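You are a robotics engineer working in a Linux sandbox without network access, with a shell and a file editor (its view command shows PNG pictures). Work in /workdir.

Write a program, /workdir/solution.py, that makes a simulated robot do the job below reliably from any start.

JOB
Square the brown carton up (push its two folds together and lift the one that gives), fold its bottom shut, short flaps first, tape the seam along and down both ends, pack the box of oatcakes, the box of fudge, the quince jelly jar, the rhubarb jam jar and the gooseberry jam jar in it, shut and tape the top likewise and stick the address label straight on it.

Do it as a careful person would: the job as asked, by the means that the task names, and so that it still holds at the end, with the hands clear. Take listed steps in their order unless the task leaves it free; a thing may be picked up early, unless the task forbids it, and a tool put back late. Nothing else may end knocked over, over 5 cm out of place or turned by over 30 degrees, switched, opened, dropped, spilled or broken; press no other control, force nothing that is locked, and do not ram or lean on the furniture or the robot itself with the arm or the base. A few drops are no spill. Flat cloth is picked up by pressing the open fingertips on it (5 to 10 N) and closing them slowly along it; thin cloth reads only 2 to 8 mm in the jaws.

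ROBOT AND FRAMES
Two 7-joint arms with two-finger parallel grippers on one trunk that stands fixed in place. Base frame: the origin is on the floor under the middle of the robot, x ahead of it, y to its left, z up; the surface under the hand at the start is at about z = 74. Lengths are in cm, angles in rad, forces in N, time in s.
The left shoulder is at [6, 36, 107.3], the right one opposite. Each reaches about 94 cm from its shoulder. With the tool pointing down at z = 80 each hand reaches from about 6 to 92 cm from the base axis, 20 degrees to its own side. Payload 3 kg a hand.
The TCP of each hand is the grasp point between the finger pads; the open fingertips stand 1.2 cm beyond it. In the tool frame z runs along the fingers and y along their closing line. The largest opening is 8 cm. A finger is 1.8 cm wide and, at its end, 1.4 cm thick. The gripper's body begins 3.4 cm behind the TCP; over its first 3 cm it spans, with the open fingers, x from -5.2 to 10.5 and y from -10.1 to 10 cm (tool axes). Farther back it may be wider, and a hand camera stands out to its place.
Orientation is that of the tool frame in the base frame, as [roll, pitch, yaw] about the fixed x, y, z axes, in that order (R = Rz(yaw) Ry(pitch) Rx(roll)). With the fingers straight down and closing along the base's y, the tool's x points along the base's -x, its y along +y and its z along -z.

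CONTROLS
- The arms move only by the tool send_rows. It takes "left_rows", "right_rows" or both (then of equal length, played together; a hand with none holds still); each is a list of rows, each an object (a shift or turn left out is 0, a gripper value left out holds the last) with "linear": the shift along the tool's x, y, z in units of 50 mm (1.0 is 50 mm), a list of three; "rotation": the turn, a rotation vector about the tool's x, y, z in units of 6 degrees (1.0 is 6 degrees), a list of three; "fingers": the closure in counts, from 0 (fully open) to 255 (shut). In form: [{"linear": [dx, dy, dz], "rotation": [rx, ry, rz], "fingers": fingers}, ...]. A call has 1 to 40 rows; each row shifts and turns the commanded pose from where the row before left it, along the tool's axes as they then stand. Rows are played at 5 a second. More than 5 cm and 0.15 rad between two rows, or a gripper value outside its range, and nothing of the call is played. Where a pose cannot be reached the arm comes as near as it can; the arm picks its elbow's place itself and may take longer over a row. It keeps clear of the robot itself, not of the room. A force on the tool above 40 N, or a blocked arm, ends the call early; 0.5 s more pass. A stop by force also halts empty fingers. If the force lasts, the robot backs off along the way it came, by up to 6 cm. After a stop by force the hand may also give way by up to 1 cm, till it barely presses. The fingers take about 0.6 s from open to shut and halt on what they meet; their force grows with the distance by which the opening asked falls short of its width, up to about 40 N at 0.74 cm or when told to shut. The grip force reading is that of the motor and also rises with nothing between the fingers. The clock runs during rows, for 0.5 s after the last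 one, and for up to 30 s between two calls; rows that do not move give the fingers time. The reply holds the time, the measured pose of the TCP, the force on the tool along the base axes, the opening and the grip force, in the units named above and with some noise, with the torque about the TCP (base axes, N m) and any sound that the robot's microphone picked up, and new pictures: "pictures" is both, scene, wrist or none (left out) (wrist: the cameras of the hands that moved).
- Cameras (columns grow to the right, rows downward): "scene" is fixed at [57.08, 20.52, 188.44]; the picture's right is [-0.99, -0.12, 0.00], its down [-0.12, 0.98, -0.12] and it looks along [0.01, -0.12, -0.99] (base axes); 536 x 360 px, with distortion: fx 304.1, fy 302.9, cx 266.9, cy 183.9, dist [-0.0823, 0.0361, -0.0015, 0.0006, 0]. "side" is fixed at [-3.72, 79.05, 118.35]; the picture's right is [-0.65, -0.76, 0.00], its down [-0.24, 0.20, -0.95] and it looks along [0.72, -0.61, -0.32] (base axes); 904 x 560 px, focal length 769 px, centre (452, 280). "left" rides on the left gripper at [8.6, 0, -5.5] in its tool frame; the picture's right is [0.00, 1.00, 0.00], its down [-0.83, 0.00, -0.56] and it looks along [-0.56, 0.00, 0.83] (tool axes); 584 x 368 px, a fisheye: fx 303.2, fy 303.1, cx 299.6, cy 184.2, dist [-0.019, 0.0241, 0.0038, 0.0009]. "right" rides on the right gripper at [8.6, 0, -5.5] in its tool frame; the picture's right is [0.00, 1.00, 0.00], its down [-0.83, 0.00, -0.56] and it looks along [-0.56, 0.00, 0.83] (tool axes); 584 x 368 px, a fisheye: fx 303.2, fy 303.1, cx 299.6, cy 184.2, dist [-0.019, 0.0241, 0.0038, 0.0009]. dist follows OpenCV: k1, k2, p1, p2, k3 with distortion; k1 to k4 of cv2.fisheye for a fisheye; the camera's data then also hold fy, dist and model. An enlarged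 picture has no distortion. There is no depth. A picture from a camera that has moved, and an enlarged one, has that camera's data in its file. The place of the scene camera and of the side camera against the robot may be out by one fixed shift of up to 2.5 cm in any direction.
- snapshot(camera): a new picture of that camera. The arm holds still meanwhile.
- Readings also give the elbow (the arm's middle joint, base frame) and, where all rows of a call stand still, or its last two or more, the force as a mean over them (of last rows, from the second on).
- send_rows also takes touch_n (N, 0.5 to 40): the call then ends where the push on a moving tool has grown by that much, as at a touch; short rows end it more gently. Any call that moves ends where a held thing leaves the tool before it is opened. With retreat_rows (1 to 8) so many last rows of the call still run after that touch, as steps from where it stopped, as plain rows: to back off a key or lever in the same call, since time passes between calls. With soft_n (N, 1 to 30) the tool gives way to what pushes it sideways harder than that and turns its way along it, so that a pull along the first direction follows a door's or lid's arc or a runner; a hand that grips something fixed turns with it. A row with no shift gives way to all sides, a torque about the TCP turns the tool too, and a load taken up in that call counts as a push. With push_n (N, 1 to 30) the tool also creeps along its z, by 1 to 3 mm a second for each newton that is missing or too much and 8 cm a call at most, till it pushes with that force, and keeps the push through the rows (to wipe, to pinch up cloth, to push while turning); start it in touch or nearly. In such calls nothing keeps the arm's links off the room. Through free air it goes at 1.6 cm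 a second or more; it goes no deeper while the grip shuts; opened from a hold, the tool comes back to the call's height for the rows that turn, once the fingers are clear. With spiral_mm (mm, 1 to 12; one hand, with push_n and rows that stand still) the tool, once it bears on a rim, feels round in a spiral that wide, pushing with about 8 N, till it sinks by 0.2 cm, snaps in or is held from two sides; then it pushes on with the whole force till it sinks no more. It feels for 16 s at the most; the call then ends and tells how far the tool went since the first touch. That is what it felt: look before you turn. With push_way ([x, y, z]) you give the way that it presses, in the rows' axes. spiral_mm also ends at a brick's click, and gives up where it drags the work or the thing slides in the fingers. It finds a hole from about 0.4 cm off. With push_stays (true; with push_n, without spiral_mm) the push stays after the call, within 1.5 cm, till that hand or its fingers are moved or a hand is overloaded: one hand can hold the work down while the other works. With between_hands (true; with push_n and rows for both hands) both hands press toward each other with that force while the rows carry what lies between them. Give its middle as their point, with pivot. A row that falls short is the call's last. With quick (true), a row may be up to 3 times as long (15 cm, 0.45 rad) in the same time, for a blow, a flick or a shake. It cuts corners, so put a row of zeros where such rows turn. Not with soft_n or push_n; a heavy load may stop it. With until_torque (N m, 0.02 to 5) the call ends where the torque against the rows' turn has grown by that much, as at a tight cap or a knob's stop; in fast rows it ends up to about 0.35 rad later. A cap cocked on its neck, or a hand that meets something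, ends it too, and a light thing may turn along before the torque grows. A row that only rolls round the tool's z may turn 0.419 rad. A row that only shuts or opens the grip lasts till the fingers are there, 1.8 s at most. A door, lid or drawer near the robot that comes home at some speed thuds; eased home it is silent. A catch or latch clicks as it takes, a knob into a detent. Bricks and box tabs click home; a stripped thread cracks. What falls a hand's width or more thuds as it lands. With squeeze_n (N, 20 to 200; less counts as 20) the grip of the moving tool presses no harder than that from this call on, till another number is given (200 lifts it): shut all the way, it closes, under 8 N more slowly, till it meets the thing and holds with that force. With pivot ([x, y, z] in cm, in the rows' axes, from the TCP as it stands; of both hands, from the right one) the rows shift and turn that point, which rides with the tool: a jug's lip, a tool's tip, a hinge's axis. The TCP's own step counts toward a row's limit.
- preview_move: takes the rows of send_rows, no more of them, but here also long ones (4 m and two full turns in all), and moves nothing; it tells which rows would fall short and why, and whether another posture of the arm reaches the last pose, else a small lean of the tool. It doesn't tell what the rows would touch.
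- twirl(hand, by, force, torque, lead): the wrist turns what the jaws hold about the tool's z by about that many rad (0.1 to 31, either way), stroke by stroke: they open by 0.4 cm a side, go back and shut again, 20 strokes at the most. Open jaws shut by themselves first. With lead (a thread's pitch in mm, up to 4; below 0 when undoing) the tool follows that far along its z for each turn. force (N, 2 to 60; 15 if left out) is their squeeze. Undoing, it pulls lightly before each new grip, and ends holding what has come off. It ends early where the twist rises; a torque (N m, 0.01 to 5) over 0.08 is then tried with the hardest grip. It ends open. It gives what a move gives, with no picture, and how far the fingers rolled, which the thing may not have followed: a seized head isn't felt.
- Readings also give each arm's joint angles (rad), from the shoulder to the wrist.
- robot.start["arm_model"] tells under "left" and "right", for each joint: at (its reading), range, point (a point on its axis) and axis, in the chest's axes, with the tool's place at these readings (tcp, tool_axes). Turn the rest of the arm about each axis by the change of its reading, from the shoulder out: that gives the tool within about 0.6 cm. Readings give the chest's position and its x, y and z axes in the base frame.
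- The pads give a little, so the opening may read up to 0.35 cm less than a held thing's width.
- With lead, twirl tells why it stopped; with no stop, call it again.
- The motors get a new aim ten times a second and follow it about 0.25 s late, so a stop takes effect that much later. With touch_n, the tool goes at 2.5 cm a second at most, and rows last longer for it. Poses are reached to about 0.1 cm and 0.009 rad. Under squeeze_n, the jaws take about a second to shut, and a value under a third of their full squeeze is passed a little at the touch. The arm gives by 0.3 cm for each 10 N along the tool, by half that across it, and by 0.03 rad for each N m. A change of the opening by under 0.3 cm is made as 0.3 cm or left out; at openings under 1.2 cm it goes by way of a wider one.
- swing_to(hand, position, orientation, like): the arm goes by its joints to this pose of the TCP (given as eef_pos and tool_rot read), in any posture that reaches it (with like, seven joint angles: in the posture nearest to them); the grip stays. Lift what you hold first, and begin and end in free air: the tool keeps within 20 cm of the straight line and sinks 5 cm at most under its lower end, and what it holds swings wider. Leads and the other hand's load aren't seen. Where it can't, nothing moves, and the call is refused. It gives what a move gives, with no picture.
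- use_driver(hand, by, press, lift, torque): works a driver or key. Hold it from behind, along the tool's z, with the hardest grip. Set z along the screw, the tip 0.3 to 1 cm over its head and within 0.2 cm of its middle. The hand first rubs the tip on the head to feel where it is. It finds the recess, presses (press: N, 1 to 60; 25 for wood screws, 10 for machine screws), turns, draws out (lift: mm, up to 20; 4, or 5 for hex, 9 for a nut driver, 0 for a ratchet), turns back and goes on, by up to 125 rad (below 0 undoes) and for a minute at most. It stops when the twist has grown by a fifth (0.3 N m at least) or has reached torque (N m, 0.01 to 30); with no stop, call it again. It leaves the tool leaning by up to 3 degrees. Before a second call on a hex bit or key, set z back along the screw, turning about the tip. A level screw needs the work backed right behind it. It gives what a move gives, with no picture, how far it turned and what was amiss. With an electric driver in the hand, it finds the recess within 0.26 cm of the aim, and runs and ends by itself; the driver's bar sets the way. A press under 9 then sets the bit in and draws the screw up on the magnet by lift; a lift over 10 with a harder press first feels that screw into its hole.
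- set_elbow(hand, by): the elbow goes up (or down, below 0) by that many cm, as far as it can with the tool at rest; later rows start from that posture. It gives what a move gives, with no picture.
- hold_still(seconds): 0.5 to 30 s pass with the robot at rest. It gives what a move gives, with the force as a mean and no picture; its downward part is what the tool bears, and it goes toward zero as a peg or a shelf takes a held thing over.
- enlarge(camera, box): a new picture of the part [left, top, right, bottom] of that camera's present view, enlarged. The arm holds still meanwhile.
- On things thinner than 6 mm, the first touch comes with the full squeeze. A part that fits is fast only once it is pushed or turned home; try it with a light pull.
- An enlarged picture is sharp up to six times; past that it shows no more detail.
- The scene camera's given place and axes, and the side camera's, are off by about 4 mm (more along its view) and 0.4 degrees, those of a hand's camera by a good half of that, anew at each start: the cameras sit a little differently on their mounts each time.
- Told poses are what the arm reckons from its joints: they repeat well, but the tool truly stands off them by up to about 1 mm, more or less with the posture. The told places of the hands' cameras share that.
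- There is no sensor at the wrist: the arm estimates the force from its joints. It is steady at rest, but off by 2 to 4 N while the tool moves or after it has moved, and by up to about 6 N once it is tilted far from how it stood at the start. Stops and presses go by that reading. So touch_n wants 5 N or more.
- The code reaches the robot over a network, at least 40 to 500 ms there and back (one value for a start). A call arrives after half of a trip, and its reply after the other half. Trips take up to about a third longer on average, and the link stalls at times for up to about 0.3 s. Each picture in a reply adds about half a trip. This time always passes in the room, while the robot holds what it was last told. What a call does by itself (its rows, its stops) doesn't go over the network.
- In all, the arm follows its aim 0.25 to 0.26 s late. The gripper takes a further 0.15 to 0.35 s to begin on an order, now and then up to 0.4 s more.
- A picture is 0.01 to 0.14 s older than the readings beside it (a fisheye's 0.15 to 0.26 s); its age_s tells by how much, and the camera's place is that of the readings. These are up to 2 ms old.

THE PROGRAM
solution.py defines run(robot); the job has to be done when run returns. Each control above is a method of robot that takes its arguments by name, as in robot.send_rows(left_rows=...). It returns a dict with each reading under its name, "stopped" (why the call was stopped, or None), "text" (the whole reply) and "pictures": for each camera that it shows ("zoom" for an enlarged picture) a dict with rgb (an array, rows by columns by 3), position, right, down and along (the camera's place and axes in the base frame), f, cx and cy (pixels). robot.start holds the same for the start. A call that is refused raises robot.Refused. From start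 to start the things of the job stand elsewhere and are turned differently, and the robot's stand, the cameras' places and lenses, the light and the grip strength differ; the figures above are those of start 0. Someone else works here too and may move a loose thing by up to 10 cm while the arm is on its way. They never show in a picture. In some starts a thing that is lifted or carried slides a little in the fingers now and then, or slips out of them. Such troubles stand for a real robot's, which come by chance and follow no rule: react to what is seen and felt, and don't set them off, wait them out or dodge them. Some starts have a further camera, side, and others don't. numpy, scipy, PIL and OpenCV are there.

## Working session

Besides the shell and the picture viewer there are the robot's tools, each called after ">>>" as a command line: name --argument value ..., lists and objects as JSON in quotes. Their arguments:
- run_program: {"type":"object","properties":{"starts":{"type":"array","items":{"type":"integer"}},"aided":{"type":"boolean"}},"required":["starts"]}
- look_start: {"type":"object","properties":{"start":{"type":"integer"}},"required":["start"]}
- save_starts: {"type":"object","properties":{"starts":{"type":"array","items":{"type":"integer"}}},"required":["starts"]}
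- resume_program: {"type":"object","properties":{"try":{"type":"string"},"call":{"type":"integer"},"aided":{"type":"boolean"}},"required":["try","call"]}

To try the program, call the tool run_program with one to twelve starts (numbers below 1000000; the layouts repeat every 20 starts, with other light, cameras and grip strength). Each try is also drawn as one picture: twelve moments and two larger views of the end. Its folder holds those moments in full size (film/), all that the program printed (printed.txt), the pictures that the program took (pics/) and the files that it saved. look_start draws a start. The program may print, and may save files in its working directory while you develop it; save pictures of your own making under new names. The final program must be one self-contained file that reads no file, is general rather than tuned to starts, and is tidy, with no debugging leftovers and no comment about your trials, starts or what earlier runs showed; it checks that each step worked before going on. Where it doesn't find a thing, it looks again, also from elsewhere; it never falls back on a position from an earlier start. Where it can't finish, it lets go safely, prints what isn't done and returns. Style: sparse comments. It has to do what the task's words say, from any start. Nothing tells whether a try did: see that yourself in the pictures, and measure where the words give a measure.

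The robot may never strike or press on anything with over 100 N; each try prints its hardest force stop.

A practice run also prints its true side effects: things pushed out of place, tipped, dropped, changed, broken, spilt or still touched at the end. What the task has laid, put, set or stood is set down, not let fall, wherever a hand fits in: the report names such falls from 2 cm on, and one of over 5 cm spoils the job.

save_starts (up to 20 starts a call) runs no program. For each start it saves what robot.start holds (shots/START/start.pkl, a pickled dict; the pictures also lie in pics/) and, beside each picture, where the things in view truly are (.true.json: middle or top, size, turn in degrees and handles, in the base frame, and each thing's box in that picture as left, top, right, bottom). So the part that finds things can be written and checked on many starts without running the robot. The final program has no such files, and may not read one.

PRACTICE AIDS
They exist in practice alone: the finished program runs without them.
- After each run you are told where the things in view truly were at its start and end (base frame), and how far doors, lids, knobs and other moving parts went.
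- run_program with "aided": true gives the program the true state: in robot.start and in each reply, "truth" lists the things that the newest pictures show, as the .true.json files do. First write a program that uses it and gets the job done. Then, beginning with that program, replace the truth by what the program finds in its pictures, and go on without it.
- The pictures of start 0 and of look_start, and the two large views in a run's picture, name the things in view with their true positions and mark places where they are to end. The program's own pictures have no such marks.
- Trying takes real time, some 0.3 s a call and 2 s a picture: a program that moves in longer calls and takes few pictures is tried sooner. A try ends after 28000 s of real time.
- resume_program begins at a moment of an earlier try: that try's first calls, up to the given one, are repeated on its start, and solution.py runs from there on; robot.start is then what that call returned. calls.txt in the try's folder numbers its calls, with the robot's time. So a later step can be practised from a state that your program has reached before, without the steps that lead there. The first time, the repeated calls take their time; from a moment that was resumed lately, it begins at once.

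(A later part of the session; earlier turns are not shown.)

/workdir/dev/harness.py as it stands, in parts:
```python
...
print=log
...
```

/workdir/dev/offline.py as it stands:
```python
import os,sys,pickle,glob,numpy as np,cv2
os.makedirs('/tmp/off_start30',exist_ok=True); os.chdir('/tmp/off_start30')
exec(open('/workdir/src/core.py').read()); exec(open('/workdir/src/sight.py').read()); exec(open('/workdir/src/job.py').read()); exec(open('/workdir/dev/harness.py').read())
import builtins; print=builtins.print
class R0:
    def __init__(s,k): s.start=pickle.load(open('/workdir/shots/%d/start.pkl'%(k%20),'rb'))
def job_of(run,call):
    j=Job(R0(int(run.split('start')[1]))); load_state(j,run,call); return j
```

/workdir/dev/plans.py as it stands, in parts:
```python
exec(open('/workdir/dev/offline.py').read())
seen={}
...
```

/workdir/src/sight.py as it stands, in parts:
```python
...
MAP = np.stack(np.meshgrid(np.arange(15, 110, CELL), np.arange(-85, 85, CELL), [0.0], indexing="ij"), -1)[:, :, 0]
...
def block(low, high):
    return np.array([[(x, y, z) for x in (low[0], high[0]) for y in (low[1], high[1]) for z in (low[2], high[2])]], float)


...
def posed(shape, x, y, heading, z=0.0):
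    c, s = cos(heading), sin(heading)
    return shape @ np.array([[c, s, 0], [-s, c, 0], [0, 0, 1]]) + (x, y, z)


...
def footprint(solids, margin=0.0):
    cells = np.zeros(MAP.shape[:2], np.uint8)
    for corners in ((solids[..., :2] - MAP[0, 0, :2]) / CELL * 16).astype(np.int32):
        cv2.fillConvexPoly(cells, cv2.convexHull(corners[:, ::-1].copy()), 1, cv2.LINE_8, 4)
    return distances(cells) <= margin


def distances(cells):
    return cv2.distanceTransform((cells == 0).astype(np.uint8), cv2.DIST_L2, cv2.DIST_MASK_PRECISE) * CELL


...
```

>>> run_program --starts '[18,1,2,7]' --aided true

```text
start 18: the program ran to its end; ended at 233 s after 134 calls; force stops 3, the hardest at 69 N; side effects: none; picture: runs/090_start18/film.png
truly, at the start (base frame, cm): brown carton middle [64.6, -1.6, 74.2], turned -81.0 degrees; box of oatcakes middle [70.1, 37.8, 77.4], turned -35.0 degrees; brown carton inside top [60.4, -2.3, 81.3], turned -81.0 degrees; box of fudge middle [70.9, 26.6, 77.1], turned -35.0 degrees; quince jelly jar middle [57.0, 23.2, 77.5], turned -35.0 degrees; rhubarb jam jar middle [64.9, 18.9, 77.5], turned -35.0 degrees; gooseberry jam jar middle [62.1, 30.6, 77.5], turned -35.0 degrees; address label middle [63.0, -56.2, 81.5], turned -74.0 degrees; brown carton back bottom flap middle [58.6, -16.8, 75.1], turned to 0.0 degrees (shut 90.0, open 0.0); brown carton front bottom flap middle [56.3, -3.0, 74.2], turned to 0.0 degrees (shut 90.0, open 0.0); brown carton left bottom flap middle [56.2, 0.0, 74.8], turned to 0.0 degrees (shut 90.0, open 0.0); brown carton right bottom flap middle [59.5, -19.7, 74.4], turned to -0.0 degrees (shut 90.0, open 0.0); brown carton back wall middle [66.9, -15.4, 75.1], turned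 to 178.0 degrees (shut 90.0, open 0.0); brown carton left wall middle [64.1, 1.3, 74.8], turned to 2.0 degrees (shut 90.0, open 0.0); brown carton right wall middle [67.4, -18.4, 74.4], turned to 2.0 degrees (shut 90.0, open 0.0); preserves tray middle [66.1, 28.5, 74.5], turned -35.0 degrees
truly, at the end (base frame, cm): brown carton middle [64.6, -1.7, 74.2], turned -81.0 degrees; box of oatcakes middle [68.7, 36.0, 76.4], turned -27.0 degrees; brown carton inside top [60.4, -2.4, 81.3], turned -81.0 degrees; box of fudge middle [64.9, -4.3, 77.9], turned 180.0 degrees; quince jelly jar middle [57.0, 23.2, 77.5], turned -35.0 degrees; rhubarb jam jar middle [65.0, 18.9, 77.5], turned -35.0 degrees; gooseberry jam jar middle [62.1, 30.6, 77.5], turned -35.0 degrees; address label middle [63.0, -56.2, 81.5], turned -74.0 degrees; brown carton left wall middle [64.1, 1.3, 74.8], turned to 2.0 degrees (shut 90.0, open 0.0); brown carton left bottom flap middle [56.2, 0.0, 74.8], turned to 0.0 degrees (shut 90.0, open 0.0); brown carton left top flap middle [72.0, 2.6, 74.8], turned to 0.0 degrees (shut 90.0, open 0.0); brown carton front bottom flap middle [56.3, -3.0, 74.2], turned to 0.0 degrees (shut 90.0, open 0.0); brown carton front top flap middle [72.9, -0.3, 74.2], turned to 0.0 degrees (shut 90.0, open 0.0); brown carton back wall middle [66.9, -15.5, 75.1], turned to 178.0 degrees (shut 90.0, open 0.0); brown carton back bottom flap middle [58.6, -16.8, 75.1], turned to 0.0 degrees (shut 90.0, open 0.0); brown carton back top flap middle [75.1, -14.1, 75.1], turned to 0.0 degrees (shut 90.0, open 0.0)
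truly, parts that move: brown carton back bottom flap turns from 90 (shut) to 0 (open) degrees: 0 at the start, 0 to 0 on the way, 0 at the end; brown carton front bottom flap turns from 90 (shut) to 0 (open) degrees: 0 at the start, 0 to 0 on the way, 0 at the end; brown carton left bottom flap turns from 90 (shut) to 0 (open) degrees: 0 at the start, 0 to 0 on the way, 0 at the end; brown carton right bottom flap turns from 90 (shut) to 0 (open) degrees: -0 at the start, -0 to -0 on the way, -0 at the end; brown carton back wall turns from 90 (shut) to 0 (open) degrees: 178 at the start, 178 to 178 on the way, 178 at the end; brown carton left wall turns from 90 (shut) to 0 (open) degrees: 2 at the start, 2 to 2 on the way, 2 at the end; brown carton right wall turns from 90 (shut) to 0 (open) degrees: 2 at the start, 2 to 2 on the way, 2 at the end; brown carton back top flap turns from 90 (shut) to 0 (open) degrees: 0 at the start, 0 to 0 on the way, 0 at the end

start 1: the program ran to its end; ended at 337 s after 194 calls; force stops 0; side effects: none; picture: runs/090_start1/film.png
truly, at the start (base frame, cm): brown carton middle [45.9, 12.6, 74.2], turned -91.0 degrees; box of oatcakes middle [54.0, 37.0, 77.4], turned -143.0 degrees; brown carton inside top [41.7, 12.7, 81.3], turned -91.0 degrees; box of fudge middle [43.1, 39.8, 77.1], turned -143.0 degrees; quince jelly jar middle [44.2, 54.1, 77.5], turned -143.0 degrees; rhubarb jam jar middle [37.6, 47.9, 77.5], turned -143.0 degrees; gooseberry jam jar middle [49.6, 46.9, 77.5], turned -143.0 degrees; address label middle [49.3, -38.8, 81.5], turned -99.0 degrees; carton leaflet middle [75.7, 7.0, 87.3], turned -91.0 degrees; brown carton back top flap middle [53.9, -1.6, 75.1], turned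 to 0.0 degrees (shut 90.0, open 0.0); preserves tray middle [46.3, 43.8, 74.5], turned -143.0 degrees; brown carton front top flap middle [54.2, 12.4, 74.2], turned to 0.0 degrees (shut 90.0, open 0.0); brown carton back wall middle [45.5, -1.4, 75.1], turned to 178.0 degrees (shut 90.0, open 0.0); brown carton left top flap middle [53.9, 15.4, 74.8], turned to 0.0 degrees (shut 90.0, open 0.0); brown carton left bottom flap middle [38.0, 15.8, 74.8], turned to 0.0 degrees (shut 90.0, open 0.0); brown carton left wall middle [45.9, 15.6, 74.8], turned to 2.0 degrees (shut 90.0, open 0.0)
truly, at the end (base frame, cm): brown carton middle [45.9, 12.6, 74.5], turned -91.0 degrees; box of oatcakes middle [45.3, -0.8, 78.1], turned -90.0 degrees; brown carton inside top [41.7, 12.5, 81.7], turned -91.0 degrees; box of fudge middle [55.2, 40.2, 76.4], turned 66.0 degrees; quince jelly jar middle [44.2, 54.1, 77.5], turned -143.0 degrees; rhubarb jam jar middle [37.6, 47.9, 77.5], turned -143.0 degrees; gooseberry jam jar middle [49.6, 46.9, 77.5], turned -143.0 degrees; address label middle [49.3, -38.8, 81.5], turned -99.0 degrees; preserves tray middle [46.4, 43.8, 74.5], turned -143.0 degrees; brown carton left wall middle [45.9, 15.6, 75.3], turned to 2.0 degrees (shut 90.0, open 0.0); brown carton left top flap middle [53.9, 15.4, 75.3], turned to 0.0 degrees (shut 90.0, open 0.0); red tape gun middle [47.5, -24.3, 76.9], turned 0.0 degrees; brown carton left bottom flap middle [38.0, 15.8, 75.3], turned to 0.0 degrees (shut 90.0, open 0.0); label feeder middle [51.9, -39.2, 77.7], turned -99.0 degrees; brown carton front top flap middle [54.2, 12.4, 74.5], turned to 0.0 degrees (shut 90.0, open 0.0); brown carton front bottom flap middle [37.5, 12.8, 74.5], turned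 to 0.0 degrees (shut 90.0, open 0.0)
truly, parts that move: brown carton back top flap turns from 90 (shut) to 0 (open) degrees: 0 at the start, 0 to 0 on the way, 0 at the end; brown carton front top flap turns from 90 (shut) to 0 (open) degrees: 0 at the start, 0 to 0 on the way, 0 at the end; brown carton back wall turns from 90 (shut) to 0 (open) degrees: 178 at the start, 178 to 178 on the way, 178 at the end; brown carton left top flap turns from 90 (shut) to 0 (open) degrees: 0 at the start, 0 to 0 on the way, 0 at the end; brown carton left bottom flap turns from 90 (shut) to 0 (open) degrees: 0 at the start, 0 to 0 on the way, 0 at the end; brown carton left wall turns from 90 (shut) to 0 (open) degrees: 2 at the start, 2 to 2 on the way, 2 at the end; brown carton front bottom flap turns from 90 (shut) to 0 (open) degrees: 0 at the start, 0 to 0 on the way, 0 at the end; brown carton back bottom flap turns from 90 (shut) to 0 (open) degrees: 0 at the start, 0 to 0 on the way, 0 at the end

start 2: the program ran to its end; ended at 137 s after 77 calls; force stops 0; side effects: none; picture: runs/090_start2/film.png
truly, at the start (base frame, cm): brown carton middle [50.9, 13.8, 74.2], turned -86.0 degrees; box of oatcakes middle [46.9, 48.2, 77.4], turned 68.0 degrees; brown carton inside top [46.7, 13.5, 81.3], turned -86.0 degrees; box of fudge middle [57.7, 51.3, 77.1], turned 68.0 degrees; quince jelly jar middle [64.0, 38.5, 77.5], turned 68.0 degrees; rhubarb jam jar middle [66.5, 47.2, 77.5], turned 68.0 degrees; gooseberry jam jar middle [55.7, 41.9, 77.5], turned 68.0 degrees; address label middle [53.1, -40.1, 81.5], turned -107.0 degrees; brown carton back wall middle [51.7, -0.2, 75.1], turned to 178.0 degrees (shut 90.0, open 0.0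); brown carton back bottom flap middle [43.4, -0.7, 75.1], turned to 0.0 degrees (shut 90.0, open 0.0); brown carton right wall middle [51.9, -3.2, 74.4], turned to 2.0 degrees (shut 90.0, open 0.0); brown carton right bottom flap middle [43.9, -3.7, 74.4], turned to -0.0 degrees (shut 90.0, open 0.0); brown carton back top flap middle [60.1, 0.3, 75.1], turned to 0.0 degrees (shut 90.0, open 0.0); brown carton front bottom flap middle [42.5, 13.3, 74.2], turned to 0.0 degrees (shut 90.0, open 0.0); brown carton right top flap middle [59.9, -2.7, 74.4], turned to -0.0 degrees (shut 90.0, open 0.0); brown carton left wall middle [50.7, 16.8, 74.8], turned to 2.0 degrees (shut 90.0, open 0.0)
truly, at the end (base frame, cm): brown carton middle [50.9, 13.8, 74.2], turned -86.0 degrees; box of oatcakes middle [51.7, 0.4, 78.2], turned 90.0 degrees; brown carton inside top [46.7, 13.5, 81.3], turned -86.0 degrees; box of fudge middle [51.1, 10.6, 78.0], turned 0.0 degrees; quince jelly jar middle [64.0, 38.5, 77.5], turned 68.0 degrees; rhubarb jam jar middle [66.5, 47.2, 77.5], turned 68.0 degrees; gooseberry jam jar middle [55.7, 41.9, 77.5], turned 68.0 degrees; address label middle [53.1, -40.1, 81.5], turned -107.0 degrees; brown carton left wall middle [50.7, 16.8, 74.8], turned to 2.0 degrees (shut 90.0, open 0.0); brown carton left top flap middle [58.7, 17.3, 74.8], turned to 0.0 degrees (shut 90.0, open 0.0); brown carton left bottom flap middle [42.7, 16.3, 74.8], turned to 0.0 degrees (shut 90.0, open 0.0); brown carton front top flap middle [59.3, 14.3, 74.2], turned to 0.0 degrees (shut 90.0, open 0.0); brown carton front bottom flap middle [42.5, 13.3, 74.2], turned to 0.0 degrees (shut 90.0, open 0.0); brown carton back wall middle [51.7, -0.2, 75.1], turned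 to 178.0 degrees (shut 90.0, open 0.0); brown carton back top flap middle [60.1, 0.3, 75.1], turned to 0.0 degrees (shut 90.0, open 0.0); brown carton back bottom flap middle [43.4, -0.7, 75.1], turned to 0.0 degrees (shut 90.0, open 0.0)
truly, parts that move: brown carton back wall turns from 90 (shut) to 0 (open) degrees: 178 at the start, 178 to 178 on the way, 178 at the end; brown carton back bottom flap turns from 90 (shut) to 0 (open) degrees: 0 at the start, 0 to 0 on the way, 0 at the end; brown carton right wall turns from 90 (shut) to 0 (open) degrees: 2 at the start, 2 to 2 on the way, 2 at the end; brown carton right bottom flap turns from 90 (shut) to 0 (open) degrees: -0 at the start, -0 to -0 on the way, 0 at the end; brown carton back top flap turns from 90 (shut) to 0 (open) degrees: 0 at the start, 0 to 0 on the way, 0 at the end; brown carton front bottom flap turns from 90 (shut) to 0 (open) degrees: 0 at the start, 0 to 0 on the way, 0 at the end; brown carton right top flap turns from 90 (shut) to 0 (open) degrees: -0 at the start, -0 to -0 on the way, 0 at the end; brown carton left wall turns from 90 (shut) to 0 (open) degrees: 2 at the start, 2 to 2 on the way, 2 at the end

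start 7: the program ran to its end; ended at 133 s after 77 calls; force stops 0; side effects: none; picture: runs/090_start7/film.png
truly, at the start (base frame, cm): box of oatcakes middle [63.5, 36.1, 77.4], turned -156.0 degrees; brown carton inside top [55.1, 14.8, 81.3], turned -116.0 degrees; box of fudge middle [53.6, 41.4, 77.1], turned -156.0 degrees; quince jelly jar middle [58.0, 55.0, 77.5], turned -156.0 degrees; rhubarb jam jar middle [50.2, 50.5, 77.5], turned -156.0 degrees; gooseberry jam jar middle [61.6, 46.8, 77.5], turned -156.0 degrees; address label middle [58.3, -39.0, 81.5], turned -83.0 degrees; preserves tray middle [57.7, 44.5, 74.5], turned -156.0 degrees; brown carton back top flap middle [60.3, -3.3, 75.1], turned to 0.0 degrees (shut 90.0, open 0.0); brown carton right top flap middle [58.7, -5.9, 74.4], turned to -0.0 degrees (shut 90.0, open 0.0); brown carton back wall middle [52.8, 0.3, 75.1], turned to 178.0 degrees (shut 90.0, open 0.0); brown carton right wall middle [51.5, -2.4, 74.4], turned to 2.0 degrees (shut 90.0, open 0.0); brown carton back bottom flap middle [45.2, 4.0, 75.1], turned to 0.0 degrees (shut 90.0, open 0.0); brown carton left bottom flap middle [53.0, 19.1, 74.8], turned to 0.0 degrees (shut 90.0, open 0.0); brown carton right bottom flap middle [44.3, 1.1, 74.4], turned to -0.0 degrees (shut 90.0, open 0.0); brown carton front top flap middle [66.4, 9.3, 74.2], turned to 0.0 degrees (shut 90.0, open 0.0)
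truly, at the end (base frame, cm): brown carton middle [58.9, 12.9, 74.2], turned -116.0 degrees; box of oatcakes middle [53.7, 0.6, 78.2], turned -90.0 degrees; brown carton inside top [55.1, 14.8, 81.3], turned -116.0 degrees; box of fudge middle [57.9, 9.9, 78.0], turned 179.0 degrees; quince jelly jar middle [58.0, 55.0, 77.5], turned -156.0 degrees; rhubarb jam jar middle [50.2, 50.5, 77.5], turned -156.0 degrees; gooseberry jam jar middle [61.6, 46.8, 77.5], turned -156.0 degrees; address label middle [58.3, -39.0, 81.5], turned -83.0 degrees; brown carton left wall middle [60.2, 15.6, 74.8], turned to 2.0 degrees (shut 90.0, open 0.0); brown carton left bottom flap middle [53.0, 19.1, 74.8], turned to 0.0 degrees (shut 90.0, open 0.0); brown carton left top flap middle [67.4, 12.2, 74.8], turned to 0.0 degrees (shut 90.0, open 0.0); brown carton front bottom flap middle [51.3, 16.6, 74.2], turned to 0.0 degrees (shut 90.0, open 0.0); brown carton front top flap middle [66.4, 9.3, 74.2], turned to 0.0 degrees (shut 90.0, open 0.0); brown carton back wall middle [52.8, 0.3, 75.1], turned to 178.0 degrees (shut 90.0, open 0.0); brown carton back bottom flap middle [45.2, 4.0, 75.1], turned to 0.0 degrees (shut 90.0, open 0.0); brown carton back top flap middle [60.3, -3.3, 75.1], turned to 0.0 degrees (shut 90.0, open 0.0)
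truly, parts that move: brown carton back top flap turns from 90 (shut) to 0 (open) degrees: 0 at the start, 0 to 0 on the way, 0 at the end; brown carton right top flap turns from 90 (shut) to 0 (open) degrees: -0 at the start, -0 to -0 on the way, 0 at the end; brown carton back wall turns from 90 (shut) to 0 (open) degrees: 178 at the start, 178 to 178 on the way, 178 at the end; brown carton right wall turns from 90 (shut) to 0 (open) degrees: 2 at the start, 2 to 2 on the way, 2 at the end; brown carton back bottom flap turns from 90 (shut) to 0 (open) degrees: 0 at the start, 0 to 0 on the way, 0 at the end; brown carton left bottom flap turns from 90 (shut) to 0 (open) degrees: 0 at the start, 0 to 0 on the way, 0 at the end; brown carton right bottom flap turns from 90 (shut) to 0 (open) degrees: -0 at the start, -0 to -0 on the way, 0 at the end; brown carton front top flap turns from 90 (shut) to 0 (open) degrees: 0 at the start, 0 to 0 on the way, 0 at the end
```

```bash
cd /workdir && cp backup/solution_088.py solution.py; for s in 18 1 2 7; do echo "--- $s"; grep -E "^STATE|^TOPPLED|^RETRY|GAVEUP|RETAKEN|FAILED|stopped in|REFUSED" runs/090_start$s/log.txt | sed -E "s/'(quin|rhub|goos)': \([^)]*\),? ?//g" | cut -c1-260; done; ls runs/090_start18/pics | grep zoom;  ls runs/090_start1/pics | grep zoom
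```

```text
--- 18
STATE dropped box of oatcakes {'oatc': (68.9, 35.4, 76.4, -25.0, 90), 'fudg': (70.9, 26.5, 77.1, -34.0, 0), }
TOPPLED True [ 68.95  35.29 154.39] true [68.9, 35.4, 76.4] -25.0 90 [192 0.92 0.16] [245 0.97 0.06] [217 0.99 0.08] [163 0.99 0.01] [106 0.77 0.00] [160 1.00 0.08] ['foot_shows']
RETRY Trouble('the box of oatcakes has toppled') [('step', 2052), ('pick', 1632)] [192 0.001 0.16] [245 0.001 0.06] [217 0.000 0.08] [163 0.000 0.01] [106 0.000 0.00] [160 0.000 0.08]
TOPPLED True [ 69.04  35.28 155.02] true [68.9, 35.4, 76.4] -25.0 90 [230 0.92 0.16] [253 0.96 0.03] [216 0.99 0.09] [172 0.98 0.00] [111 0.77 0.00] [160 1.00 0.08] ['foot_shows']
#62 tip_back:1678 t=101 L[65.6 24.  81.8] F[-3  1  4] w6.01 stopped in row 3 (left hand): the force on the tool passed its limit at 69 N (the readings are from after the stop); the commanded pose is now the mea
Trying again: stopped in row 3 (left hand): the force on the tool passed its limit at 69 N (the readings are from after the stop).
RETRY Trouble('stopped in row 3 (left hand): the force on the tool passed its limit at 69 N (the readings are from after the stop); the  [('step', 2051), ('tip_back', 1678)] [230 0.001 0.16] [253 0.001 0.03] [216 0.002 0.09] [172 0.000 0.00] [111 0.000 0.00] [
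TOPPLED True [ 68.88  35.59 154.31] true [68.8, 35.6, 76.4] -26.0 90 [226 0.92 0.15] [261 0.97 0.04] [227 1.00 0.08] [173 0.98 0.00] [115 0.79 0.00] [149 0.99 0.08] ['foot_shows']
#80 tip_back:1678 t=134 L[66.2 24.3 81.6] F[-4  0  5] w5.90 stopped in row 3 (left hand): the force on the tool passed its limit at 40 N (the readings are from after the stop); the commanded pose is now the mea
Trying again: stopped in row 3 (left hand): the force on the tool passed its limit at 40 N (the readings are from after the stop).
RETRY Trouble('stopped in row 3 (left hand): the force on the tool passed its limit at 40 N (the readings are from after the stop); the  [('step', 2051), ('tip_back', 1678)] [226 0.002 0.15] [261 0.002 0.04] [227 0.000 0.08] [173 0.000 0.00] [115 0.000 0.00] [
#83 set_down:1726 t=143 L[69.7 35.2 77.8] F[-2  1 -1] w5.90 stopped in row 3 (left hand): the force on the tool changed by as much as was asked; the commanded pose now lies on the row's line, as far along as th
TOPPLED True [ 68.82  35.76 154.16] true [68.8, 35.8, 76.4] -25.0 90 [223 0.92 0.16] [264 0.98 0.04] [246 1.00 0.10] [172 0.99 0.00] [112 0.78 0.00] [162 1.00 0.09] ['foot_shows']
#98 tip_back:1678 t=168 L[66.3 24.3 82. ] F[-3  0  2] w5.90 stopped in row 3 (left hand): the force on the tool passed its limit at 42 N (the readings are from after the stop); the commanded pose is now the mea
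GAVEUP stopped in row 3 (left hand): the force on the tool passed its limit at 42 N (the readings are from after the stop); the commanded pose is now the measured one
RETRY Trouble('stopped in row 3 (left hand): the force on the tool passed its limit at 42 N (the readings are from after the stop); the  [('trial', 2060), ('step', 2051), ('tip_back', 1678)] [223 0.000 0.16] [264 0.000 0.04] [246 0.000 0.10] [172 0.000 0.00] [
STATE dropped box of fudge {'oatc': (68.7, 36.0, 76.4, -27.0, 90), 'fudg': (70.3, 26.9, 77.1, -34.0, 0), }
RETAKEN box of fudge
#132 trial:2067 t=229 L[64.8 -3.7 80.8] F[-1 -1 -2] w3.85 | [64.6, -1.7, 74.2] -81.0/0 Bw=178 lw=2 stopped in row 4 (left hand): the force on the tool changed by as much as was asked; the commanded pose now lies on the row's line, as far along as th
--- 1
STATE dropped box of oatcakes {'oatc': (53.0, 37.4, 77.4, -140.0, 0), 'fudg': (43.1, 39.8, 77.1, -143.0, 0), }
RETAKEN box of oatcakes
#45 trial:2067 t=82 L[45.3  0.1 81. ] F[ 0  0 -2] w3.91 | [45.9, 12.6, 74.4] -91.0/1 Bw=178 lw=2 rw=2 stopped in row 4 (left hand): the force on the tool changed by as much as was asked; the commanded pose now lies on the row's line, as far along as th
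STATE dropped box of fudge {'oatc': (45.3, -0.8, 78.1, -90.0, 2), 'fudg': (45.0, 41.2, 76.4, 112.0, 90), }
TOPPLED True [ 44.64  40.93 307.52] true [45.0, 41.2, 76.4] 112.0 90 [157 0.91 0.13] [220 0.99 0.05] [54 0.91 0.00] [85 0.96 0.00] [120 0.97 0.04] ['foot_shows']
RETRY Trouble('the box of fudge has toppled') [('step', 2052), ('pick', 1632)] [157 0.000 0.13] [220 0.000 0.05] [54 0.000 0.00] [85 0.000 0.00] [120 0.000 0.04]
TOPPLED True [ 44.61  40.96 306.72] true [45.0, 41.2, 76.4] 112.0 90 [162 0.91 0.12] [227 0.98 0.06] [55 0.93 0.00] [86 0.97 0.00] [121 0.98 0.05] ['foot_shows']
#93 tip_back:1679 t=160 L[56.5 38.3 78.1] F[-1  0  2] w5.32 stopped in row 4 (left hand): the force on the tool changed by as much as was asked; the commanded pose now lies on the row's line, as far along as th
STATE tipped {'oatc': (45.3, -0.8, 78.1, -90.0, 2), 'fudg': (55.3, 40.3, 76.4, 66.0, 90), }
TOPPLED True [ 55.11  40.02 310.18] true [55.3, 40.3, 76.4] 66.0 90 [129 0.94 0.14] [273 0.99 0.04] [100 0.95 0.05] ['foot_shows']
RETRY Trouble('the box of fudge has toppled') [('step', 2052), ('pick', 1632)] [129 0.007 0.14] [273 0.000 0.04] [100 0.000 0.05]
TOPPLED True [ 55.01  40.02 309.82] true [55.3, 40.3, 76.4] 66.0 90 [162 0.92 0.13] [254 1.00 0.06] [103 0.95 0.04] ['foot_shows']
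#131 tip_back:1679 t=226 L[55.1 40.  78.1] F[ 0 -1  0] w5.30 stopped in row 4 (left hand): the force on the tool changed by as much as was asked; the commanded pose now lies on the row's line, as far along as th
STATE tipped {'oatc': (45.3, -0.8, 78.1, -90.0, 2), 'fudg': (55.2, 40.3, 76.4, 62.0, 90), }
TOPPLED True [ 55.    40.05 310.2 ] true [55.2, 40.3, 76.4] 62.0 90 [141 0.91 0.16] [214 1.00 0.05] [93 0.96 0.04] ['foot_shows']
RETRY Trouble('the box of fudge has toppled') [('step', 2052), ('pick', 1632)] [141 0.039 0.16] [214 0.000 0.05] [93 0.000 0.04]
TOPPLED True [ 54.81  39.92 309.6 ] true [55.2, 40.3, 76.4] 62.0 90 [157 0.92 0.15] [236 0.98 0.08] [99 0.95 0.05] ['foot_shows']
#169 tip_back:1679 t=291 L[55.1 40.  78.1] F[ 0 -1  0] w5.30 stopped in row 4 (left hand): the force on the tool changed by as much as was asked; the commanded pose now lies on the row's line, as far along as th
STATE tipped {'oatc': (45.3, -0.8, 78.1, -90.0, 2), 'fudg': (55.2, 40.2, 76.4, 66.0, 90), }
TOPPLED True [ 54.99  39.9  309.93] true [55.2, 40.2, 76.4] 66.0 90 [151 0.92 0.13] [234 1.00 0.05] [101 0.96 0.05] ['foot_shows']
GAVEUP the box of fudge has toppled
RETRY Trouble('the box of fudge has toppled') [('trial', 2060), ('step', 2052), ('pick', 1632)] [151 0.030 0.13] [234 0.000 0.05] [101 0.000 0.05]
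--- 2
STATE dropped box of oatcakes {'oatc': (48.9, 47.5, 77.4, 68.0, 0), 'fudg': (57.7, 51.3, 77.1, 68.0, 0), }
RETAKEN box of oatcakes
#45 trial:2067 t=81 L[51.9  1.7 80.9] F[ 1  0 -1] w3.91 | [50.9, 13.8, 74.3] -86.0/1 Bw=178 rw=2 stopped in row 4 (left hand): the force on the tool changed by as much as was asked; the commanded pose now lies on the row's line, as far along as th
STATE dropped box of fudge {'oatc': (51.7, 0.2, 78.1, 90.0, 2), 'fudg': (58.5, 52.9, 77.1, 65.0, 0), }
RETAKEN box of fudge
#75 trial:2067 t=133 L[51.3 11.7 80.7] F[1 0 0] w3.82 | [50.9, 13.8, 74.2] -86.0/0 Bw=178 lw=2 stopped in row 5 (left hand): the force on the tool changed by as much as was asked; the commanded pose now lies on the row's line, as far along as th
--- 7
STATE dropped box of oatcakes {'oatc': (62.8, 37.4, 77.4, -155.0, 0), 'fudg': (53.6, 41.4, 77.1, -156.0, 0), }
RETAKEN box of oatcakes
#45 trial:2067 t=80 L[53.7  2.2 80.9] F[ 2 -3  2] w3.92 | [58.9, 12.9, 74.2] -116.0/0 Bw=178 rw=2 stopped in row 4 (left hand): the force on the tool changed by as much as was asked; the commanded pose now lies on the row's line, as far along as th
STATE dropped box of fudge {'oatc': (53.6, 0.5, 78.1, -90.0, 2), 'fudg': (54.4, 41.3, 77.1, -163.0, 0), }
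RETAKEN box of fudge
#75 trial:2067 t=128 L[57.8 11.1 80.8] F[ 2 -2  2] w3.85 | [58.9, 12.9, 74.2] -116.0/0 Bw=178 lw=2 stopped in row 4 (left hand): the force on the tool changed by as much as was asked; the commanded pose now lies on the row's line, as far along as th
042_zoom.json
042_zoom.png
147_zoom.json
147_zoom.png
042_zoom.json
042_zoom.png
080_zoom.json
080_zoom.png
125_zoom.json
125_zoom.png
168_zoom.json
168_zoom.png
210_zoom.json
210_zoom.png
```

```bash
cd /workdir; sed -n '/^#88 /,/^#101 /p' runs/090_start1/log.txt | cut -c1-170; python3 - <<'E'
import cv2,numpy as np
a=[cv2.imread('/workdir/runs/'+f) for f in ('090_start18/pics/042_zoom.png','090_start1/pics/080_zoom.png','090_start1/pics/125_zoom.png')]
a=[cv2.resize(x,(600,400)) for x in a]
cv2.imwrite('/tmp/m.png',np.hstack(a))
E
```

```text
#88 tip_back:1672 t=150 L[45.9 39.2 83.1] F[ 0 -2  1] w6.70
#89 tip_back:1673 t=152 L[45.9 39.1 78.1] F[ 1 -1  0] w6.70
#90 tip_back:1673 t=155 L[45.9 39.2 78.1] F[ 2 -1  1] w5.33
#91 tip_back:1677 t=157 L[56.4 38.2 86. ] F[-1  0 -2] w5.33
#92 tip_back:1678 t=158 L[56.5 38.3 79.6] F[ 0  1 -1] w5.33
#93 tip_back:1679 t=160 L[56.5 38.3 78.1] F[-1  0  2] w5.32 stopped in row 4 (left hand): the force on the tool changed by as much as was asked; the commanded pose now li
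#94 release:782 t=162 L[56.5 38.3 78.1] F[0 0 1] w6.72
#95 tip_back:1682 t=163 L[56.4 38.2 86.1] F[0 0 0] w6.72
#96 tip_back:1687 t=166 L[52.7 38.1 80.6] F[0 0 0] w4.22
#97 tip_back:1688 t=171 L[48.4 34.4 78.6] F[1 0 1] w4.22 | [45.9, 12.6, 74.5] -91.0/2 Bw=178 lw=2
#98 tip_back:1689 t=173 L[48.3 34.4 95.7] F[ 0 -1  0] w4.22 | [45.9, 12.6, 74.5] -91.0/2 lw=2
#99 step:2051 t=177 L[ 42.  40. 112.] F[ 0  0 -1] w4.22
STATE tipped {'oatc': (45.3, -0.8, 78.1, -90.0, 2), 'fudg': (55.3, 40.3, 76.4, 66.0, 90), 'quin': (44.2, 54.1, 77.5, -143.0, 0), 'rhub': (37.6, 47.9, 77.5, -143.0, 0), 'g
#102 pick:1612 t=180 L[ 50.4  36.1 102.1] F[ 0 -1 -1] w4.22
#103 pick:1613 t=181 L[ 50.4  36.2 102.1] F[ 0 -1  0] w8.00
#105 pick:1619 t=186 L[53.8 40.6 86.1] F[0 0 0] w8.00
#107 pick:1624 t=188 L[54.5 41.  82.6] F[ 0 -1  0] w6.20
#108 pick:1626 t=189 L[54.5 41.1 80. ] F[ 2 -1  1] w6.20
#109 pick:1626 t=193 L[54.5 41.1 80. ] F[ 1 -1  1] w0.00
#110 pick:1629 t=194 L[54.5 41.1 80. ] F[ 2 -1  1] w6.24
#111 pick:1630 t=196 L[ 54.5  41.1 101.1] F[ 0 -1 -1] w6.24
#112 see_toppled:1639 t=198 L[ 64.   44.7 101. ] F[-1 -1  0] w6.24
#113 see_toppled:1640 t=199 L[ 64.   44.7 101. ] F[-1 -1  0] w8.00
#115 see_toppled:1639 t=202 L[ 46.4  35.2 101. ] F[1 0 0] w8.00
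#116 see_toppled:1640 t=203
TOPPLED True [ 55.11  40.02 310.18] true [55.3, 40.3, 76.4] 66.0 90 [129 0.94 0.14] [273 0.99 0.04] [100 0.95 0.05] ['foot_shows']
Trying again: the box of fudge has toppled.
RETRY Trouble('the box of fudge has toppled') [('step', 2052), ('pick', 1632)] [129 0.007 0.14] [273 0.000 0.04] [100 0.000 0.05]
#118 let_go:806 t=205 L[ 46.4  35.2 106. ] F[ 0 -2 -1] w8.00
#119 see_toppled:1639 t=207 L[ 62.8  46.5 100.9] F[ 0 -1  0] w8.00
#120 see_toppled:1640 t=208
#122 see_toppled:1639 t=210 L[ 47.5  33.5 101. ] F[ 1  0 -1] w8.00
#123 see_toppled:1640 t=211
TOPPLED True [ 55.01  40.02 309.82] true [55.3, 40.3, 76.4] 66.0 90 [162 0.92 0.13] [254 1.00 0.06] [103 0.95 0.04] ['foot_shows']
#125 tip_back:1671 t=213 L[ 55.   40.  100.1] F[ 1 -1  0] w8.00
#126 tip_back:1672 t=216 L[55.  40.  83.1] F[0 0 0] w6.70
#127 tip_back:1673 t=218 L[55.  40.  78.1] F[ 0 -1  2] w6.70
#128 tip_back:1673 t=220 L[55.  40.  78.1] F[ 0 -1  1] w5.30
#129 tip_back:1677 t=223 L[55.1 40.  86. ] F[ 1 -1 -2] w5.30
#130 tip_back:1678 t=224 L[55.1 40.  79.5] F[ 0  0 -1] w5.30
#131 tip_back:1679 t=226 L[55.1 40.  78.1] F[ 0 -1  0] w5.30 stopped in row 4 (left hand): the force on the tool changed by as much as was asked; the commanded pose now l
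#132 release:782 t=227 L[55.  40.  78.1] F[ 1 -1  0] w6.70
#133 tip_back:1682 t=229 L[55.  40.  86.1] F[ 1 -2  0] w6.70
#134 tip_back:1687 t=232 L[52.7 38.1 80.7] F[ 0 -1  0] w4.20
#135 tip_back:1688 t=237 L[48.3 34.5 78.7] F[2 0 0] w4.20 | [45.9, 12.6, 74.5] -91.0/2 Bw=178 lw=2
#136 tip_back:1689 t=239 L[48.3 34.4 95.7] F[ 0 -1  0] w4.20 | [45.9, 12.6, 74.5] -91.0/2 lw=2
#137 step:2051 t=243 L[ 41.9  40.  112.1] F[ 1 -1 -1] w4.20
STATE tipped {'oatc': (45.3, -0.8, 78.1, -90.0, 2), 'fudg': (55.2, 40.3, 76.4, 62.0, 90), 'quin': (44.2, 54.1, 77.5, -143.0, 0), 'rhub': (37.6, 47.9, 77.5, -143.0, 0), 'g
#140 pick:1612 t=245 L[ 50.4  36.1 102.1] F[ 0 -2  0] w4.20
#141 pick:1613 t=247 L[ 50.4  36.1 102.1] F[ 0 -2  0] w8.00
#143 pick:1619 t=251 L[53.8 40.8 86. ] F[ 0 -1  0] w8.00
#145 pick:1624 t=253 L[53.8 41.  82.6] F[ 0 -1  1] w6.20
#146 pick:1626 t=255 L[53.8 41.1 80. ] F[0 0 1] w6.20
#147 pick:1626 t=258 L[53.8 41.1 80. ] F[0 0 0] w0.00
#148 pick:1629 t=259 L[53.8 41.1 80. ] F[0 0 0] w6.21
#149 pick:1630 t=261 L[ 53.7  41.  101.1] F[2 0 0] w6.21
#150 see_toppled:1639 t=263 L[ 62.3  46.6 101. ] F[0 0 1] w6.21
#151 see_toppled:1640 t=264 L[ 62.2  46.6 101. ] F[0 0 0] w8.00
#153 see_toppled:1639 t=266 L[ 47.   33.6 101. ] F[ 0  0 -1] w8.00
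#154 see_toppled:1640 t=268
TOPPLED True [ 55.    40.05 310.2 ] true [55.2, 40.3, 76.4] 62.0 90 [141 0.91 0.16] [214 1.00 0.05] [93 0.96 0.04] ['foot_shows']
Trying again: the box of fudge has toppled.
RETRY Trouble('the box of fudge has toppled') [('step', 2052), ('pick', 1632)] [141 0.039 0.16] [214 0.000 0.05] [93 0.000 0.04]
#156 let_go:806 t=270 L[ 47.   33.6 106. ] F[ 1 -1 -1] w8.00
#157 see_toppled:1639 t=271 L[ 62.7  46.5 101. ] F[-1 -1  0] w8.00
#158 see_toppled:1640 t=272
#160 see_toppled:1639 t=275 L[ 47.3  33.6 101. ] F[ 2 -2  0] w8.00
#161 see_toppled:1640 t=276
TOPPLED True [ 54.81  39.92 309.6 ] true [55.2, 40.3, 76.4] 62.0 90 [157 0.92 0.15] [236 0.98 0.08] [99 0.95 0.05] ['foot_shows']
#163 tip_back:1671 t=278 L[ 54.8  39.9 100.2] F[ 0 -1  0] w8.00
#164 tip_back:1672 t=280 L[54.8 39.9 83. ] F[ 0 -1  0] w6.70
#165 tip_back:1673 t=283 L[54.8 39.9 78.1] F[ 1 -1  2] w6.70
#166 tip_back:1673 t=285 L[54.8 40.  78.1] F[ 0 -1  2] w5.30
#167 tip_back:1677 t=288 L[55. 40. 86.] F[ 0 -1 -2] w5.30
#168 tip_back:1678 t=289 L[55.  40.  79.6] F[ 0 -2 -1] w5.30
#169 tip_back:1679 t=291 L[55.1 40.  78.1] F[ 0 -1  0] w5.30 stopped in row 4 (left hand): the force on the tool changed by as much as was asked; the commanded pose now l
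#170 release:782 t=292 L[55.1 40.  78.1] F[ 0 -2  0] w6.70
#171 tip_back:1682 t=294 L[54.9 40.  86.1] F[ 1 -1 -2] w6.70
#172 tip_back:1687 t=297 L[52.7 38.2 80.7] F[-1 -1  0] w4.24
#173 tip_back:1688 t=302 L[48.3 34.4 78.8] F[ 1  1 -1] w4.24 | [45.9, 12.6, 74.5] -91.0/2 Bw=178 lw=2
#174 tip_back:1689 t=303 L[48.3 34.5 95.7] F[ 1 -1 -1] w4.24 | [45.9, 12.6, 74.5] -91.0/2 lw=2
#175 step:2051 t=308 L[ 42.  40. 112.] F[ 0 -2  1] w4.24
STATE tipped {'oatc': (45.3, -0.8, 78.1, -90.0, 2), 'fudg': (55.2, 40.2, 76.4, 66.0, 90), 'quin': (44.2, 54.1, 77.5, -143.0, 0), 'rhub': (37.6, 47.9, 77.5, -143.0, 0), 'g
#178 pick:1612 t=310 L[ 50.3  36.1 102.1] F[0 0 0] w4.24
#179 pick:1613 t=312 L[ 50.4  36.1 102.1] F[ 0 -1  0] w8.00
#181 pick:1619 t=316 L[53.7 40.6 86. ] F[ 0 -1  1] w8.00
#183 pick:1624 t=318 L[53.9 40.8 82.6] F[0 0 1] w6.20
#184 pick:1626 t=320 L[53.9 40.8 79.9] F[ 1 -2  1] w6.20
#185 pick:1626 t=323 L[53.9 40.8 79.9] F[ 1 -1  1] w0.00
#186 pick:1629 t=325 L[53.9 40.8 79.9] F[ 1 -2  1] w6.17
#187 pick:1630 t=327 L[ 53.8  40.9 101. ] F[ 0 -1 -1] w6.17
#188 see_toppled:1639 t=328 L[ 62.3  46.3 101. ] F[ 0 -1  0] w6.17
#189 see_toppled:1640 t=330 L[ 62.3  46.3 101. ] F[0 0 0] w7.98
#191 see_toppled:1639 t=333 L[ 47.   33.5 101. ] F[0 0 0] w7.98
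#192 see_toppled:1640 t=335
TOPPLED True [ 54.99  39.9  309.93] true [55.2, 40.2, 76.4] 66.0 90 [151 0.92 0.13] [234 1.00 0.05] [101 0.96 0.05] ['foot_shows']
GAVEUP the box of fudge has toppled
RETRY Trouble('the box of fudge has toppled') [('trial', 2060), ('step', 2052), ('pick', 1632)] [151 0.030 0.13] [234 0.000 0.05] [101 0.000 0.05]
#194 let_go:806 t=337 L[ 47.   33.5 106. ] F[ 0  0 -1] w7.98
```

View /tmp/m.png

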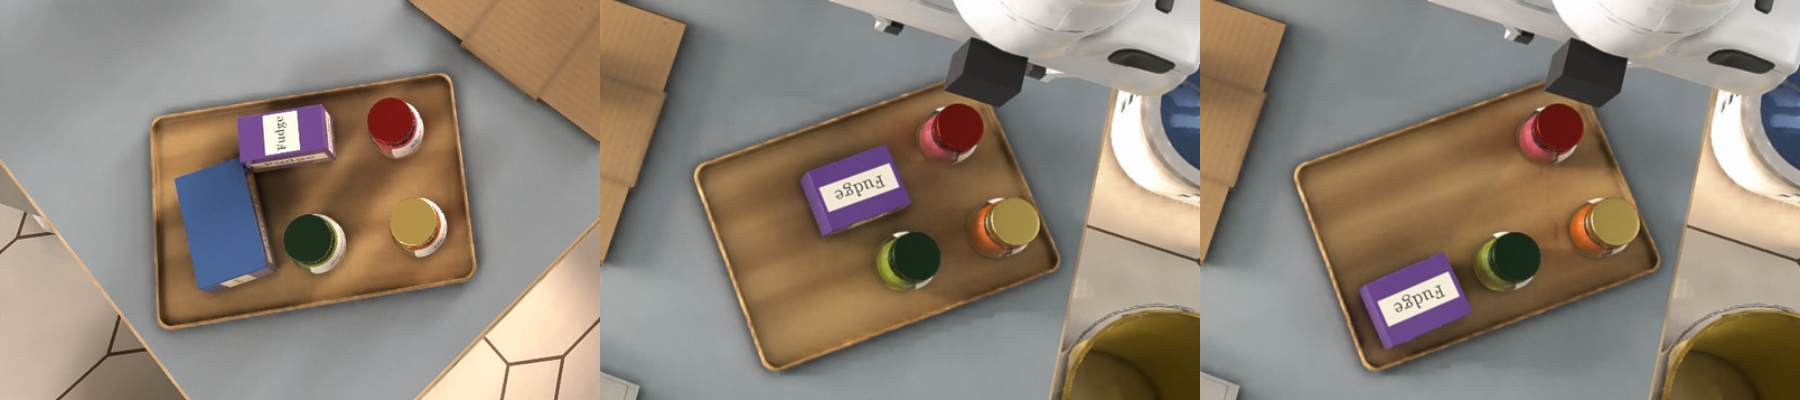

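```bash
cd /workdir && cat > /tmp/free.py <<'E'
exec(open('/workdir/dev/offline.py').read())
seen={}
for f in sorted(glob.glob('/workdir/runs/0[78]*/state_*_6.pkl')):
    run=f.split('/')[-2]; k=int(run.split('start')[1])%20
    seen[k]=(run,int(f.split('state_')[1][:4]))
tiles=[]
for k in sorted(seen):
    j=job_of(*seen[k])
    carton=distances(footprint(posed(block((-10.5,-14.5,0),(10.5,14.5,0)),*j.centre[:2],j.heading)))
    r=np.linalg.norm(MAP[...,:2]-(6,36),axis=-1)
    room=np.minimum.reduce([j.to_any,carton-4,MAP[...,0]-j.edge,r-22,78-r])
    room[MAP[...,1]<j.centre[1]]=0
    i=np.unravel_index(room.argmax(),room.shape)
    print(k,seen[k][0],'edge',j.edge,'carton',j.centre[:2].round(),'tray',j.tray[:2].round(),'best',MAP[i][:2],room[i].round(1),'tall',j.to_tall[i].round(1))
    im=np.full(room.shape+(3,),255,np.uint8); im[j.to_any==0]=(120,160,200); im[j.to_tall==0]=(0,0,120); im[carton==0]=(0,160,255); im[MAP[...,0]<j.edge]=200; im[room>7]=(0,200,0)
    tiles.append(cv2.putText(im[::-1,::-1][30:,:230].copy(),str(k),(2,150),0,.6,(0,0,0),2))
while len(tiles)%7: tiles.append(tiles[0]*0)
cv2.imwrite('/tmp/m.png',np.vstack([np.hstack(tiles[i:i+7]) for i in range(0,len(tiles),7)]))
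E
python3 /tmp/free.py
```

```text
Traceback (most recent call last):
  File "/tmp/free.py", line 14, in <module>
    print(k,seen[k][0],'edge',j.edge,'carton',j.centre[:2].round(),'tray',j.tray[:2].round(),'best',MAP[i][:2],room[i].round(1),'tall',j.to_tall[i].round(1))
                                                                          ~~~~~~^^^^
TypeError: 'NoneType' object is not subscriptable
```

View /tmp/m.png

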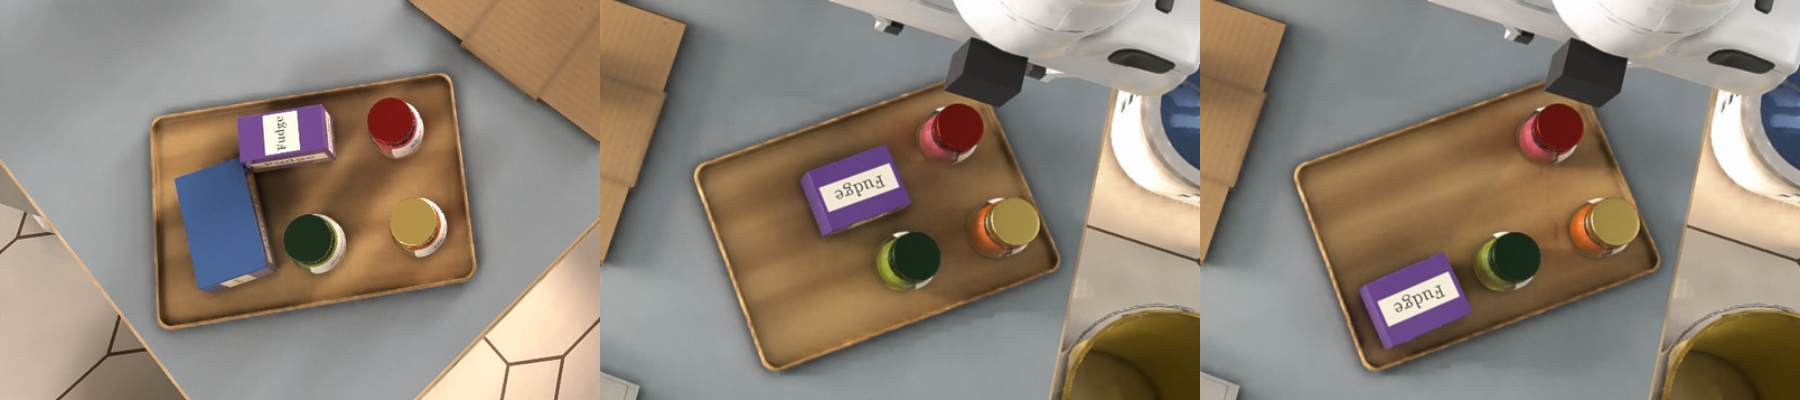

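```bash
cd /workdir && sed -i "s/'tray',j.tray\[:2\].round(),//" /tmp/free.py && python3 /tmp/free.py
```

```text
0 078_start60 edge 42.0 carton [56.  6.] best [50.  53.5] 8.0 tall 8.5
1 083_start81 edge 27.5 carton [48.  9.] best [65.5 51.5] 10.0 tall 10.0
2 083_start82 edge 36.5 carton [53. 10.] best [75.  31.5] 8.4 tall 10.5
3 083_start83 edge 47.0 carton [58.  3.] best [56.5 31. ] 9.5 tall 12.2
4 083_start84 edge 47.0 carton [58. 15.] best [57. 44.] 9.6 tall 12.3
5 083_start85 edge 37.0 carton [57. -1.] best [75.  37.5] 9.0 tall 10.0
6 083_start86 edge 42.0 carton [59.  1.] best [50.  49.5] 7.9 tall 8.0
7 078_start47 edge 42.0 carton [54.  7.] best [73.5 53. ] 8.3 tall 8.5
8 083_start88 edge 47.5 carton [60. -4.] best [76.5 41.5] 5.5 tall 5.5
9 078_start69 edge 32.5 carton [54.  0.] best [40.  44.5] 7.2 tall 7.5
10 077_start50 edge 37.0 carton [56.  3.] best [75.5 24.5] 7.3 tall 10.5
11 078_start51 edge 32.0 carton [49.  9.] best [70. 56.] 10.8 tall 10.9
12 078_start52 edge 32.0 carton [48. 11.] best [72.  34.5] 8.5 tall 8.7
13 083_start93 edge 42.0 carton [57.  4.] best [51.  31.5] 9.0 tall 11.0
14 078_start54 edge 27.5 carton [48.  7.] best [66. 34.] 10.5 tall 10.5
15 078_start55 edge 32.5 carton [51.  7.] best [73.5 26.5] 8.0 tall 8.0
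16 083_start96 edge 37.0 carton [56.  2.] best [44. 50.] 6.8 tall 7.0
17 083_start97 edge 37.0 carton [54.  4.] best [75.  48.5] 7.8 tall 7.8
18 078_start58 edge 47.5 carton [60. -7.] best [54.  39.5] 6.5 tall 7.5
19 078_start79 edge 26.5 carton [49.  8.] best [33.5 50. ] 6.8 tall 7.0
```

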